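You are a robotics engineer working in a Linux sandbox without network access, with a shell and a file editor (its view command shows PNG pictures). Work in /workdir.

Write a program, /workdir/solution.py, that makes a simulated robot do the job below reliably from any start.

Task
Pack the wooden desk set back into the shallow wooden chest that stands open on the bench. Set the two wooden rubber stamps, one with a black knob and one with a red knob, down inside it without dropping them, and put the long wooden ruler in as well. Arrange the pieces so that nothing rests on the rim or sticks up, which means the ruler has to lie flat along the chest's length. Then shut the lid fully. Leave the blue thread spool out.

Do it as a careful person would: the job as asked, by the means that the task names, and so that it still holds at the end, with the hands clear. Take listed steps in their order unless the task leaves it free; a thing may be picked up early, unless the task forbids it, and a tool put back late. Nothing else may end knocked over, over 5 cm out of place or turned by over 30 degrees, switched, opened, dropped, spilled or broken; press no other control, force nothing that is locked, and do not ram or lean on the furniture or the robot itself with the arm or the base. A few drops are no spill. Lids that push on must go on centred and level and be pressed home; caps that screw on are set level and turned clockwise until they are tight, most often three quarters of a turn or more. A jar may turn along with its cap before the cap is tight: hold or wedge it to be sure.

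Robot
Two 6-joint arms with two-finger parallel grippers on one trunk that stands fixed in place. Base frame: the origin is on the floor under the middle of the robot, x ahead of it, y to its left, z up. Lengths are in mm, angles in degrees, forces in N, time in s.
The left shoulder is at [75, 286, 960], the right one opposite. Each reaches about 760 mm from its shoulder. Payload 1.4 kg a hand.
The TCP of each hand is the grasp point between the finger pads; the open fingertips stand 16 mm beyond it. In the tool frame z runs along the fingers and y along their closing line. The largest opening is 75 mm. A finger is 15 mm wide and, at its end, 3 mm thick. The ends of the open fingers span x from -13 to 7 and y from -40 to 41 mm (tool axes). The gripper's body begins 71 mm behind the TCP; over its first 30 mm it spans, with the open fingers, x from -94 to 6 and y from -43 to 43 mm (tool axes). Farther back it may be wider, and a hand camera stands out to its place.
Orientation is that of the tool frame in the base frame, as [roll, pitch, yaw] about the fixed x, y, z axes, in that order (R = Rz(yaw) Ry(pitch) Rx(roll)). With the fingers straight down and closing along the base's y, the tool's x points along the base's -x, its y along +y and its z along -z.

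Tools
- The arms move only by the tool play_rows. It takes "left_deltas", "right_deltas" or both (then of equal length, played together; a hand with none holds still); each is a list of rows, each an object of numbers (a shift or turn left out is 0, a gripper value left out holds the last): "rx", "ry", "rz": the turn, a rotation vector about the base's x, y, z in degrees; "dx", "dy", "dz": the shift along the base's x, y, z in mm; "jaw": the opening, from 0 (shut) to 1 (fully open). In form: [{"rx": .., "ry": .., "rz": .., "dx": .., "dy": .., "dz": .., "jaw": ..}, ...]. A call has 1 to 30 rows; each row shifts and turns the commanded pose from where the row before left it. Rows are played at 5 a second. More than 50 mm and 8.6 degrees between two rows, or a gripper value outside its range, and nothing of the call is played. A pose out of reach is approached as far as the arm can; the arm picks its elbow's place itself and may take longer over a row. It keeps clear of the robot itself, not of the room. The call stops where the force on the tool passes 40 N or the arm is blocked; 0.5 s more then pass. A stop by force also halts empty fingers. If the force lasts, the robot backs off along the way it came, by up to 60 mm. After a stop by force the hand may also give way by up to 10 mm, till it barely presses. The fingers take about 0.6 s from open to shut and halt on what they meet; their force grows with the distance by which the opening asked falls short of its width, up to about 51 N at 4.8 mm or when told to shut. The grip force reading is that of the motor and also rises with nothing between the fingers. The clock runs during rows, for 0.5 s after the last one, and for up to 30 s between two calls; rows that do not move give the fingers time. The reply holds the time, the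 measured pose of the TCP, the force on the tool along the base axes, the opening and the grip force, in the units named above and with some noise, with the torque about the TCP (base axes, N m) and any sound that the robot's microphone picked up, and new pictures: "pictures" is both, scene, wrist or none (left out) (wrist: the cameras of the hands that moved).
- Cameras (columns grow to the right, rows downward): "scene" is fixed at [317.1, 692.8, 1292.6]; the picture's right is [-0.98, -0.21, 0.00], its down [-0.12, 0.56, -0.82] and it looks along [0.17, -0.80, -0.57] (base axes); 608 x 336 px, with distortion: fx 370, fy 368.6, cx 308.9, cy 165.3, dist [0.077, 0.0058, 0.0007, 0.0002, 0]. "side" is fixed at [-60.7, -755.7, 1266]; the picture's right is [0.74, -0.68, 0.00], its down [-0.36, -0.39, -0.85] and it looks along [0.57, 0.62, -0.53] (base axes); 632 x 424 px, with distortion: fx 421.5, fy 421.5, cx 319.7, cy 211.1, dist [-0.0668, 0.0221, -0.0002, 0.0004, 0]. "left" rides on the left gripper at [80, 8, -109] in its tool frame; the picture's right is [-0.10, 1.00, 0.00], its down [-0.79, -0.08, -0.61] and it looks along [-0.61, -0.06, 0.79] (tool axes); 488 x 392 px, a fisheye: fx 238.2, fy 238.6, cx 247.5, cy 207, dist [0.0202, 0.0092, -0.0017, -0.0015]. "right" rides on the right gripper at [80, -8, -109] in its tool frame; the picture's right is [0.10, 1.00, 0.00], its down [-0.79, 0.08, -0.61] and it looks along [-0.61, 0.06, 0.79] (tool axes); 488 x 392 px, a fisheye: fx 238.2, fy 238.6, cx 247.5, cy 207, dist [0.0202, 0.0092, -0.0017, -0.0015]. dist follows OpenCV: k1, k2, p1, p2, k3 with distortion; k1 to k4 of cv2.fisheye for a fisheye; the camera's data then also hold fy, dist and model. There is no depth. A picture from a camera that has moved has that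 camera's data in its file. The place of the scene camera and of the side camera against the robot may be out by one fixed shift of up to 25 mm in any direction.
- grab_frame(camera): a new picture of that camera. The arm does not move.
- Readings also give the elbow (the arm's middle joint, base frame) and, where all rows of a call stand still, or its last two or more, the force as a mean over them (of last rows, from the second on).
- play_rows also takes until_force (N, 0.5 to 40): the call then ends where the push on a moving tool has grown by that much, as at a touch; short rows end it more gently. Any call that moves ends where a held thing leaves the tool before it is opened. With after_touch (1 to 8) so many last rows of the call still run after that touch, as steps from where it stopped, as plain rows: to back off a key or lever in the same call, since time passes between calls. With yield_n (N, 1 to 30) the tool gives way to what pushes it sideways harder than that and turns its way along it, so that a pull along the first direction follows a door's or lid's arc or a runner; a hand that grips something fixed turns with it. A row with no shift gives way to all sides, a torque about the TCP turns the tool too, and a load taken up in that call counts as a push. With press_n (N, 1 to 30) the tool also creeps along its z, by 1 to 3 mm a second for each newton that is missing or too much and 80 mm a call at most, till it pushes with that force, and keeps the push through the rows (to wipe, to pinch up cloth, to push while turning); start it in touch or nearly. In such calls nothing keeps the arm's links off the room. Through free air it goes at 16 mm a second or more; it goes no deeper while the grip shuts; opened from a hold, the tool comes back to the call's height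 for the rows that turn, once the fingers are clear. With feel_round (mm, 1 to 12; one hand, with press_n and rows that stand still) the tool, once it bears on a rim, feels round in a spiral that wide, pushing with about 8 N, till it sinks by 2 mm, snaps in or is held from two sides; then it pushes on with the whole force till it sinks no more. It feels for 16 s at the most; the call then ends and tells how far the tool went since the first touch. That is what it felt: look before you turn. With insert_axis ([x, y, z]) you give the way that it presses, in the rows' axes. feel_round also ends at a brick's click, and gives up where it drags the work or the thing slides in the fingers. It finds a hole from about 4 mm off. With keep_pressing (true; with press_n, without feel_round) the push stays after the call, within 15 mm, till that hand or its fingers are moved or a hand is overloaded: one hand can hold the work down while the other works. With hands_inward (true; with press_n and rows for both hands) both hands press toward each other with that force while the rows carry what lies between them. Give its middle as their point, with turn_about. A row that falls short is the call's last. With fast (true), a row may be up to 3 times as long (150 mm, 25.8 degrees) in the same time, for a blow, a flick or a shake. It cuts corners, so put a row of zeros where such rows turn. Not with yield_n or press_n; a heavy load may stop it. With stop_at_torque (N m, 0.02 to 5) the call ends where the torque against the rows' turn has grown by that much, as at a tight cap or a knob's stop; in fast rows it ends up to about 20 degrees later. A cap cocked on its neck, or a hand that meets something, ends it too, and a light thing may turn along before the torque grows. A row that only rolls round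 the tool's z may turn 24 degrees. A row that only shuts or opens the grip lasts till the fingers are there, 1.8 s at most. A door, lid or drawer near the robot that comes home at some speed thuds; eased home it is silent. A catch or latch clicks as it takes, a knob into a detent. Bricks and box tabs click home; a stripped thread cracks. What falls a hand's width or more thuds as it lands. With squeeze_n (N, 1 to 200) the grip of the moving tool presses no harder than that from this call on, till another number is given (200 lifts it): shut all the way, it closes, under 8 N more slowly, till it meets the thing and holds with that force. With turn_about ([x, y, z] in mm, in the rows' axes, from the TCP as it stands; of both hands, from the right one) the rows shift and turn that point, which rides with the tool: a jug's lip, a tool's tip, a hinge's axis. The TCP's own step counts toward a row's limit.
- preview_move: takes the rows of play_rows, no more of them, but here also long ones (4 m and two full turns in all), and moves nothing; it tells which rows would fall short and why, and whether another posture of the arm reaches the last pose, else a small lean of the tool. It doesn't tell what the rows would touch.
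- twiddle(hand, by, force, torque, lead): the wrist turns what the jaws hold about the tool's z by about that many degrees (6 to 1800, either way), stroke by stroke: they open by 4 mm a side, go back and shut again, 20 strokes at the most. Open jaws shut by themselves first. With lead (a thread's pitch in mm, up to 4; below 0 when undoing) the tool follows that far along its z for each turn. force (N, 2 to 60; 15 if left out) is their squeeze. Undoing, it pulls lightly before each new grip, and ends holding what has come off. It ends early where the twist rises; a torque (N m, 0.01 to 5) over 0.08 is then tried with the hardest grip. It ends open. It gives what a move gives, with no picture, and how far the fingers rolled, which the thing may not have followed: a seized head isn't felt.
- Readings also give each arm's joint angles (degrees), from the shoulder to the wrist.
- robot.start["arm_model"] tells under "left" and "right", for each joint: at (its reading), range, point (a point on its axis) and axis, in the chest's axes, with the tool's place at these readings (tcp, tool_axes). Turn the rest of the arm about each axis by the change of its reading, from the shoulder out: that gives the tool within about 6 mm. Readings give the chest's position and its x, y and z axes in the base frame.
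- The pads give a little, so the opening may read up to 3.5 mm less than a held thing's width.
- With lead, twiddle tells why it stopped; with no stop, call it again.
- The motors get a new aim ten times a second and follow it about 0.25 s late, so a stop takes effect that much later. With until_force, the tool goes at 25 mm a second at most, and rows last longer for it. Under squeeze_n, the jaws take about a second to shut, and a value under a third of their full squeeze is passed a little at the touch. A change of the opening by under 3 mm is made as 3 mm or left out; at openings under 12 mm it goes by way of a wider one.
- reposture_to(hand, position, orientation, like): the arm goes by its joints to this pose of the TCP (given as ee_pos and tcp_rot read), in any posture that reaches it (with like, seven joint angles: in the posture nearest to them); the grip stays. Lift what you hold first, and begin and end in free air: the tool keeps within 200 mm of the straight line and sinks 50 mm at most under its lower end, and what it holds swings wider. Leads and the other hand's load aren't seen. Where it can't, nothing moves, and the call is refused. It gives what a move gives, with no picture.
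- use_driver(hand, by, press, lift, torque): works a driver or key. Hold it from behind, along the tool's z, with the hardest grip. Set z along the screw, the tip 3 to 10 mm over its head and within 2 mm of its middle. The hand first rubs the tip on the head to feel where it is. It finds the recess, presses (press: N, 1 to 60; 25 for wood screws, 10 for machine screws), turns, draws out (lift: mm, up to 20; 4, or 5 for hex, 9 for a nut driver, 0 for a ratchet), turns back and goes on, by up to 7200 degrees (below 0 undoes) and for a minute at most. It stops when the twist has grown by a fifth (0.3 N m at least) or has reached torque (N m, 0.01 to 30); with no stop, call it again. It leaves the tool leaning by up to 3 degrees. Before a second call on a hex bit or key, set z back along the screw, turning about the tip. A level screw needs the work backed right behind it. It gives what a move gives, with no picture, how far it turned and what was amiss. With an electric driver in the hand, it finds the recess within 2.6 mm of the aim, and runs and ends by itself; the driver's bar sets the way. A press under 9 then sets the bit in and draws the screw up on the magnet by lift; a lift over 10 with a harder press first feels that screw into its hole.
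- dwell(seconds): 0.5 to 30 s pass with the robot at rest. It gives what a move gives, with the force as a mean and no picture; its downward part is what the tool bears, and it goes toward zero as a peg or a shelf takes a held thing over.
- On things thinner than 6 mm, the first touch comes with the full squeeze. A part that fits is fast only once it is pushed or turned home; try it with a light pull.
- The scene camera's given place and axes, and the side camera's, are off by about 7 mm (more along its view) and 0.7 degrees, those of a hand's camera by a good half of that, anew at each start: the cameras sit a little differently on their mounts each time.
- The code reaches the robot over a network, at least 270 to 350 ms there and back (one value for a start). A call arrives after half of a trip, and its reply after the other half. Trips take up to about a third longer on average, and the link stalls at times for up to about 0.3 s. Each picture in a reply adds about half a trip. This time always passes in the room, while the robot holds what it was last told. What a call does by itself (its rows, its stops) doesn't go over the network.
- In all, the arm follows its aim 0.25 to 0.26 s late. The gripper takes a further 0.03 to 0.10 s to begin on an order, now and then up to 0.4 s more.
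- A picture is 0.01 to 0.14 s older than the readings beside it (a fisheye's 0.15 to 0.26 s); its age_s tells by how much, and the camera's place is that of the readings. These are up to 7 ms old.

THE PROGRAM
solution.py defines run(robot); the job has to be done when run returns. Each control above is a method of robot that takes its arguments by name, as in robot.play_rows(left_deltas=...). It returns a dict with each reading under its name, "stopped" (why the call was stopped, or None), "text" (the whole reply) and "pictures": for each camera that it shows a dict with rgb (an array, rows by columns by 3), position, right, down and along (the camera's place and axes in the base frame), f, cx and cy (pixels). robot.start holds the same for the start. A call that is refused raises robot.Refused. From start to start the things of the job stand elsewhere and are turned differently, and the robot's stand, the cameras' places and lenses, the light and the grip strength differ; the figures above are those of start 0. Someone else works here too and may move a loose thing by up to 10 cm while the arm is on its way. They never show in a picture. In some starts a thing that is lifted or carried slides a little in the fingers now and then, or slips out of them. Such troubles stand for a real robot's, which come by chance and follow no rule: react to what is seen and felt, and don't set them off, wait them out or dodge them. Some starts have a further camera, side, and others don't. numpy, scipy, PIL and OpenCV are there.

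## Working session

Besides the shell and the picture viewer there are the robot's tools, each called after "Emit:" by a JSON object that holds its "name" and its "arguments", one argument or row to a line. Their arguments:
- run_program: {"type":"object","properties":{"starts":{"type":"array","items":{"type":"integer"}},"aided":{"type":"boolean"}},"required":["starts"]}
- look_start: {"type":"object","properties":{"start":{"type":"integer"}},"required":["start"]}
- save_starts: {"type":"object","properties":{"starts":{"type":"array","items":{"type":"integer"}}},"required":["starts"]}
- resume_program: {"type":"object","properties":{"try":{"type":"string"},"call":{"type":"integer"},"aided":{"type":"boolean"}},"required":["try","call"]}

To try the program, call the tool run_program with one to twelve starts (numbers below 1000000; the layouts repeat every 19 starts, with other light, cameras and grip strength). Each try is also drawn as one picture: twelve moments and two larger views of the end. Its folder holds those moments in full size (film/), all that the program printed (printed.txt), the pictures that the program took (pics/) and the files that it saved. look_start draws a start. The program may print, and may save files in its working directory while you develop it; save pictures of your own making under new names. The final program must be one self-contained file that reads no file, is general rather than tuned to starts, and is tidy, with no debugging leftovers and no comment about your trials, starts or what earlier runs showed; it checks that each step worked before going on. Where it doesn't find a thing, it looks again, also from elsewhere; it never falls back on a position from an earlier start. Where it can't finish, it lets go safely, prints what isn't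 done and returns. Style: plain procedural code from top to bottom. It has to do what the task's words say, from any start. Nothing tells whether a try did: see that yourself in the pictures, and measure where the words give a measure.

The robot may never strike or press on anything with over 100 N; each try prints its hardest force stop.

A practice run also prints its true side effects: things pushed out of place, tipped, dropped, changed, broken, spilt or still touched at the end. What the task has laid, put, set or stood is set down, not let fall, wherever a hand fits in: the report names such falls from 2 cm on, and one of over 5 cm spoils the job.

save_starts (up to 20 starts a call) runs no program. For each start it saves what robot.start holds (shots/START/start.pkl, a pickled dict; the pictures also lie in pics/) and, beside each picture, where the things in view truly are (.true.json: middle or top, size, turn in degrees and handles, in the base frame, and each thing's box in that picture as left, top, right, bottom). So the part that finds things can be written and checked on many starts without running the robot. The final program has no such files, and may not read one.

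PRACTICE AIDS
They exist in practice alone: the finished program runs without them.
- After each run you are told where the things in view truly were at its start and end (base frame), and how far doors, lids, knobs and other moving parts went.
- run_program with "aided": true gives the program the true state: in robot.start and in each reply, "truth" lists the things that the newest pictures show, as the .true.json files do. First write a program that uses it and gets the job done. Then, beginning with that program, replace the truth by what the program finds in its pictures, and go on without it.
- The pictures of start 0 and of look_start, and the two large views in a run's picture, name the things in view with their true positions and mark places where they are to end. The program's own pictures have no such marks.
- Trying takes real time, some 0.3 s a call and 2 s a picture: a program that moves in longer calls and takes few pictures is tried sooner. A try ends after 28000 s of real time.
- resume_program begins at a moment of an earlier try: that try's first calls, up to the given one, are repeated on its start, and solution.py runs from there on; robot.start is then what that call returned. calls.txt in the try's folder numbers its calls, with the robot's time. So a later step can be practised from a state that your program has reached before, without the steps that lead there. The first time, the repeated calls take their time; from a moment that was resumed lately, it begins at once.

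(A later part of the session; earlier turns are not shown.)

Emit:
{"name": "run_program", "arguments": {
  "starts": [3011,3012,3013,3014,3015,3016,3017,3018,3019,3020]
}}

```text
start 3011: the program ran to its end; ended at 421 s after 190 calls; force stops 0; side effects: none; picture: runs/037_start3011/film.png
truly, at the start (base frame, mm): rubber stamp middle [440.0, -240.0, 492.0], turned -90.0 degrees; silverware chest top [540.0, 85.0, 468.0], turned -90.0 degrees; rubber stamp middle [440.0, -360.0, 492.0], turned -90.0 degrees; ruler middle [540.0, -340.0, 456.0], turned -90.0 degrees; silverware chest lid middle [693.0, 85.0, 681.0], turned to 92.0 degrees (shut 0.0, open 92.0)
truly, at the end (base frame, mm): rubber stamp middle [592.0, -74.0, 504.0], turned -105.0 degrees; silverware chest top [540.0, 85.0, 468.0], turned -90.0 degrees; rubber stamp middle [598.0, 156.0, 504.0], turned -40.0 degrees; ruler middle [512.0, 35.0, 468.0], turned -90.0 degrees; silverware chest lid middle [540.0, 85.0, 555.0], turned to -0.0 degrees (shut 0.0, open 92.0)
truly, parts that move: silverware chest lid turns from 0 (shut) to 92 (open) degrees: 92 at the start, -0 to 92 on the way, -0 at the end; box corner sash lock turns from 0 (shut) to 80 (open) degrees: -0 at the start, -0 to -0 on the way, -0 at the end
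Done: the stamps and the ruler are in the chest, and its lid is shut.

start 3012: the program ran to its end; ended at 510 s after 214 calls; force stops 0; side effects: none; picture: runs/037_start3012/film.png
truly, at the start (base frame, mm): rubber stamp middle [440.0, -140.0, 492.0], turned -90.0 degrees; silverware chest top [540.0, 185.0, 468.0], turned -90.0 degrees; rubber stamp middle [440.0, -260.0, 492.0], turned -90.0 degrees; ruler middle [540.0, -240.0, 456.0], turned -90.0 degrees; silverware chest lid middle [693.0, 185.0, 681.0], turned to 92.0 degrees (shut 0.0, open 92.0)
truly, at the end (base frame, mm): rubber stamp middle [596.0, 255.0, 504.0], turned -92.0 degrees; silverware chest top [540.0, 185.0, 468.0], turned -90.0 degrees; rubber stamp middle [600.0, 344.0, 504.0], turned -66.0 degrees; ruler middle [524.0, 135.0, 468.0], turned -89.0 degrees; silverware chest lid middle [540.0, 185.0, 555.0], turned to -0.0 degrees (shut 0.0, open 92.0)
truly, parts that move: silverware chest lid turns from 0 (shut) to 92 (open) degrees: 92 at the start, -0 to 92 on the way, -0 at the end; box corner sash lock turns from 0 (shut) to 80 (open) degrees: -0 at the start, -0 to -0 on the way, -0 at the end
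Done: the stamps and the ruler are in the chest, and its lid is shut.

start 3013: the program ran to its end; ended at 560 s after 224 calls; force stops 0; side effects: none; picture: runs/037_start3013/film.png
truly, at the start (base frame, mm): rubber stamp middle [440.0, -140.0, 492.0], turned -90.0 degrees; silverware chest top [540.0, 185.0, 468.0], turned -90.0 degrees; rubber stamp middle [440.0, -260.0, 492.0], turned -90.0 degrees; ruler middle [540.0, -240.0, 456.0], turned -90.0 degrees; silverware chest lid middle [693.0, 185.0, 681.0], turned to 92.0 degrees (shut 0.0, open 92.0)
truly, at the end (base frame, mm): rubber stamp middle [601.0, 115.0, 504.0], turned -75.0 degrees; silverware chest top [540.0, 185.0, 468.0], turned -90.0 degrees; rubber stamp middle [597.0, 254.0, 504.0], turned -61.0 degrees; ruler middle [511.0, 122.0, 468.0], turned -91.0 degrees; silverware chest lid middle [540.0, 185.0, 555.0], turned to -0.0 degrees (shut 0.0, open 92.0)
truly, parts that move: silverware chest lid turns from 0 (shut) to 92 (open) degrees: 92 at the start, -0 to 92 on the way, -0 at the end; box corner sash lock turns from 0 (shut) to 80 (open) degrees: -0 at the start, -0 to -0 on the way, -0 at the end
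Done: the stamps and the ruler are in the chest, and its lid is shut.

start 3014: the program ran to its end; ended at 299 s after 139 calls; force stops 0; side effects: none; picture: runs/037_start3014/film.png
truly, at the start (base frame, mm): rubber stamp middle [340.0, -240.0, 492.0], turned -90.0 degrees; silverware chest top [440.0, 85.0, 468.0], turned -90.0 degrees; rubber stamp middle [340.0, -360.0, 492.0], turned -90.0 degrees; ruler middle [440.0, -340.0, 456.0], turned -90.0 degrees; silverware chest lid middle [593.0, 85.0, 681.0], turned to 92.0 degrees (shut 0.0, open 92.0)
truly, at the end (base frame, mm): rubber stamp middle [494.0, 18.0, 504.0], turned -65.0 degrees; silverware chest top [440.0, 85.0, 468.0], turned -90.0 degrees; rubber stamp middle [493.0, -73.0, 504.0], turned -96.0 degrees; ruler middle [390.0, 36.0, 468.0], turned -91.0 degrees; silverware chest lid middle [440.0, 85.0, 555.0], turned to -0.0 degrees (shut 0.0, open 92.0)
truly, parts that move: silverware chest lid turns from 0 (shut) to 92 (open) degrees: 92 at the start, -0 to 92 on the way, -0 at the end; box corner sash lock turns from 0 (shut) to 80 (open) degrees: -0 at the start, -0 to -0 on the way, -0 at the end
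Done: the stamps and the ruler are in the chest, and its lid is shut.

start 3015: the program ran to its end; ended at 453 s after 190 calls; force stops 0; side effects: none; picture: runs/037_start3015/film.png
truly, at the start (base frame, mm): rubber stamp middle [440.0, -240.0, 492.0], turned -90.0 degrees; silverware chest top [540.0, 85.0, 468.0], turned -90.0 degrees; rubber stamp middle [440.0, -360.0, 492.0], turned -90.0 degrees; ruler middle [540.0, -340.0, 456.0], turned -90.0 degrees; silverware chest lid middle [693.0, 85.0, 681.0], turned to 92.0 degrees (shut 0.0, open 92.0)
truly, at the end (base frame, mm): rubber stamp middle [597.0, -77.0, 504.0], turned -91.0 degrees; silverware chest top [540.0, 85.0, 468.0], turned -90.0 degrees; rubber stamp middle [603.0, 150.0, 504.0], turned -55.0 degrees; ruler middle [512.0, 33.0, 468.0], turned -90.0 degrees; silverware chest lid middle [540.0, 85.0, 555.0], turned to -0.0 degrees (shut 0.0, open 92.0)
truly, parts that move: silverware chest lid turns from 0 (shut) to 92 (open) degrees: 92 at the start, -0 to 92 on the way, -0 at the end; box corner sash lock turns from 0 (shut) to 80 (open) degrees: -0 at the start, -0 to -0 on the way, -0 at the end
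Done: the stamps and the ruler are in the chest, and its lid is shut.

start 3016: the program ran to its end; ended at 504 s after 217 calls; force stops 0; side effects: none; picture: runs/037_start3016/film.png
truly, at the start (base frame, mm): rubber stamp middle [440.0, -140.0, 492.0], turned -90.0 degrees; silverware chest top [540.0, 185.0, 468.0], turned -90.0 degrees; rubber stamp middle [440.0, -260.0, 492.0], turned -90.0 degrees; ruler middle [540.0, -240.0, 456.0], turned -90.0 degrees; silverware chest lid middle [693.0, 185.0, 681.0], turned to 92.0 degrees (shut 0.0, open 92.0)
truly, at the end (base frame, mm): rubber stamp middle [596.0, 253.0, 504.0], turned -78.0 degrees; silverware chest top [540.0, 185.0, 468.0], turned -90.0 degrees; rubber stamp middle [594.0, 344.0, 504.0], turned -52.0 degrees; ruler middle [514.0, 137.0, 468.0], turned -90.0 degrees; silverware chest lid middle [540.0, 185.0, 555.0], turned to -0.0 degrees (shut 0.0, open 92.0)
truly, parts that move: silverware chest lid turns from 0 (shut) to 92 (open) degrees: 92 at the start, -0 to 92 on the way, -0 at the end; box corner sash lock turns from 0 (shut) to 80 (open) degrees: -0 at the start, -0 to -0 on the way, -0 at the end
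Done: the stamps and the ruler are in the chest, and its lid is shut.

start 3017: the program ran to its end; ended at 307 s after 138 calls; force stops 0; side effects: none; picture: runs/037_start3017/film.png
truly, at the start (base frame, mm): rubber stamp middle [340.0, -240.0, 492.0], turned -90.0 degrees; silverware chest top [440.0, 85.0, 468.0], turned -90.0 degrees; rubber stamp middle [340.0, -360.0, 492.0], turned -90.0 degrees; ruler middle [440.0, -340.0, 456.0], turned -90.0 degrees; silverware chest lid middle [593.0, 85.0, 681.0], turned to 92.0 degrees (shut 0.0, open 92.0)
truly, at the end (base frame, mm): rubber stamp middle [493.0, 18.0, 504.0], turned -95.0 degrees; silverware chest top [440.0, 85.0, 468.0], turned -90.0 degrees; rubber stamp middle [495.0, -74.0, 504.0], turned -94.0 degrees; ruler middle [390.0, 36.0, 468.0], turned -90.0 degrees; silverware chest lid middle [440.0, 85.0, 555.0], turned to -0.0 degrees (shut 0.0, open 92.0)
truly, parts that move: silverware chest lid turns from 0 (shut) to 92 (open) degrees: 92 at the start, -0 to 92 on the way, -0 at the end; box corner sash lock turns from 0 (shut) to 80 (open) degrees: -0 at the start, -0 to -0 on the way, -0 at the end
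Done: the stamps and the ruler are in the chest, and its lid is shut.

start 3018: the program ran to its end; ended at 306 s after 139 calls; force stops 0; side effects: none; picture: runs/037_start3018/film.png
truly, at the start (base frame, mm): rubber stamp middle [340.0, -240.0, 492.0], turned -90.0 degrees; silverware chest top [440.0, 85.0, 468.0], turned -90.0 degrees; rubber stamp middle [340.0, -360.0, 492.0], turned -90.0 degrees; ruler middle [440.0, -340.0, 456.0], turned -90.0 degrees; silverware chest lid middle [593.0, 85.0, 681.0], turned to 92.0 degrees (shut 0.0, open 92.0)
truly, at the end (base frame, mm): rubber stamp middle [498.0, 18.0, 504.0], turned -96.0 degrees; silverware chest top [440.0, 85.0, 468.0], turned -90.0 degrees; rubber stamp middle [494.0, -73.0, 504.0], turned -95.0 degrees; ruler middle [387.0, 43.0, 468.0], turned -91.0 degrees; silverware chest lid middle [440.0, 85.0, 555.0], turned to -0.0 degrees (shut 0.0, open 92.0)
truly, parts that move: silverware chest lid turns from 0 (shut) to 92 (open) degrees: 92 at the start, -0 to 92 on the way, -0 at the end; box corner sash lock turns from 0 (shut) to 80 (open) degrees: -0 at the start, -0 to -0 on the way, -0 at the end
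Done: the stamps and the ruler are in the chest, and its lid is shut.

start 3019: the program ran to its end; ended at 504 s after 213 calls; force stops 0; side effects: none; picture: runs/037_start3019/film.png
truly, at the start (base frame, mm): rubber stamp middle [440.0, -140.0, 492.0], turned -90.0 degrees; silverware chest top [540.0, 185.0, 468.0], turned -90.0 degrees; rubber stamp middle [440.0, -260.0, 492.0], turned -90.0 degrees; ruler middle [540.0, -240.0, 456.0], turned -90.0 degrees; silverware chest lid middle [693.0, 185.0, 681.0], turned to 92.0 degrees (shut 0.0, open 92.0)
truly, at the end (base frame, mm): rubber stamp middle [598.0, 255.0, 504.0], turned -63.0 degrees; silverware chest top [540.0, 185.0, 468.0], turned -90.0 degrees; rubber stamp middle [593.0, 345.0, 504.0], turned -36.0 degrees; ruler middle [524.0, 132.0, 468.0], turned -90.0 degrees; silverware chest lid middle [540.0, 185.0, 555.0], turned to -0.0 degrees (shut 0.0, open 92.0)
truly, parts that move: silverware chest lid turns from 0 (shut) to 92 (open) degrees: 92 at the start, -0 to 92 on the way, -0 at the end; box corner sash lock turns from 0 (shut) to 80 (open) degrees: -0 at the start, -0 to -0 on the way, -0 at the end
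Done: the stamps and the ruler are in the chest, and its lid is shut.

start 3020: the program ran to its end; ended at 444 s after 191 calls; force stops 0; side effects: none; picture: runs/037_start3020/film.png
truly, at the start (base frame, mm): rubber stamp middle [440.0, -240.0, 492.0], turned -90.0 degrees; silverware chest top [540.0, 85.0, 468.0], turned -90.0 degrees; rubber stamp middle [440.0, -360.0, 492.0], turned -90.0 degrees; ruler middle [540.0, -340.0, 456.0], turned -90.0 degrees; silverware chest lid middle [693.0, 85.0, 681.0], turned to 92.0 degrees (shut 0.0, open 92.0)
truly, at the end (base frame, mm): rubber stamp middle [599.0, -75.0, 504.0], turned -91.0 degrees; silverware chest top [540.0, 85.0, 468.0], turned -90.0 degrees; rubber stamp middle [599.0, 156.0, 504.0], turned -39.0 degrees; ruler middle [510.0, 31.0, 468.0], turned -89.0 degrees; silverware chest lid middle [540.0, 85.0, 555.0], turned to -0.0 degrees (shut 0.0, open 92.0)
truly, parts that move: silverware chest lid turns from 0 (shut) to 92 (open) degrees: 92 at the start, -0 to 92 on the way, -0 at the end; box corner sash lock turns from 0 (shut) to 80 (open) degrees: -0 at the start, -0 to -0 on the way, -0 at the end
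Done: the stamps and the ruler are in the chest, and its lid is shut.
```

```bash
cd /workdir && md5sum solution.py runs/037_start3020/solution.py runs/036_start3002/solution.py && python3 - <<'E'
import glob,cv2,numpy as np
ims=[]
for d in sorted(glob.glob('runs/036_*')+glob.glob('runs/037_*')):
    i=cv2.imread(d+'/film.png')[600:,640:]; i=cv2.resize(i[:,60:580],(338,260)); cv2.putText(i,d[-4:],(4,20),0,.6,(255,255,255),2); ims.append(i)
ims.append(0*ims[0])
cv2.imwrite('v/ends.png',np.vstack([np.hstack(ims[k:k+5]) for k in range(0,20,5)]))
E
grep -c "HEARD heard: thud" runs/03[345]_*/trace.txt | awk -F: '{n++; t+=($2>0)} END {print t" of "n" logged runs with a thud"}'; grep -h -B1 -A1 "HEARD" runs/034_start2002/trace.txt | cut -c1-120
```

```text
1b175a80236c3f1b57f70fcf0ad0db62  solution.py
1b175a80236c3f1b57f70fcf0ad0db62  runs/037_start3020/solution.py
1b175a80236c3f1b57f70fcf0ad0db62  runs/036_start3002/solution.py
11 of 24 logged runs with a thud
[100 224.6] straddle_lid left R 70.0 -> True at [150.7  67.  332.3] gap 75.0
[134 282.6] HEARD heard: thud
[137 288.8] lower_lid left R 70.0 -> None at [-101.8   68.9  183.3] gap 62.7
```

View /workdir/v/ends.png

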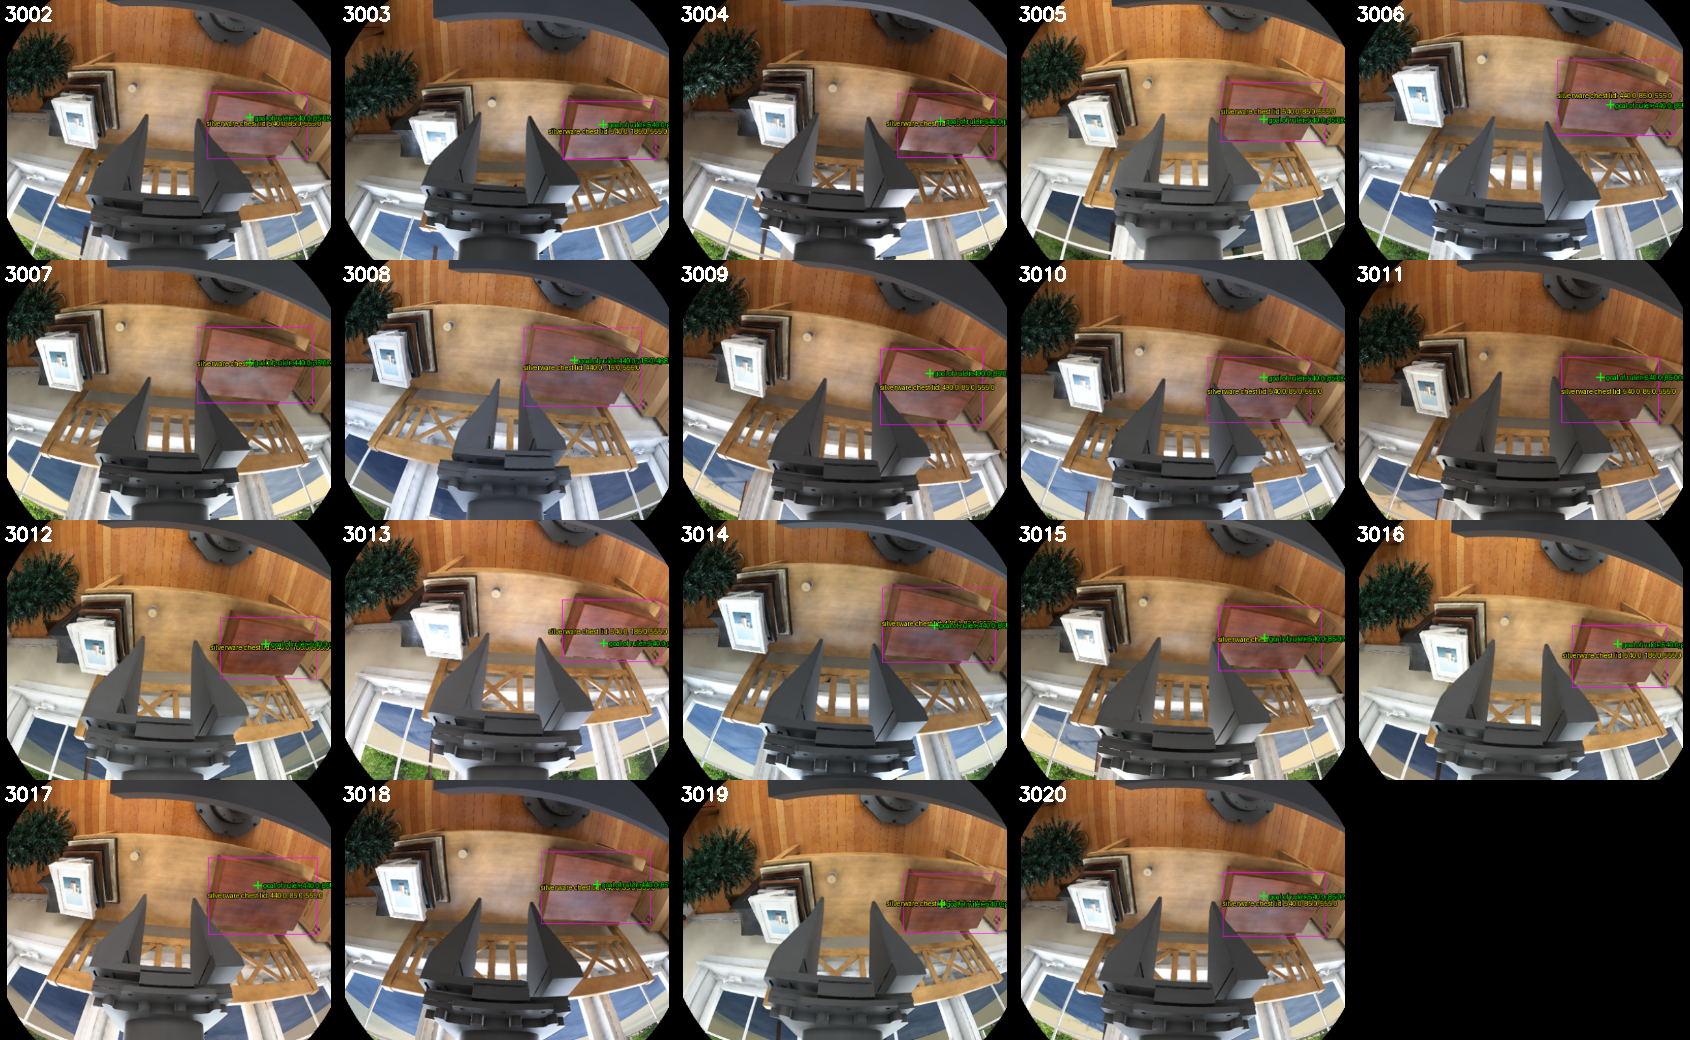

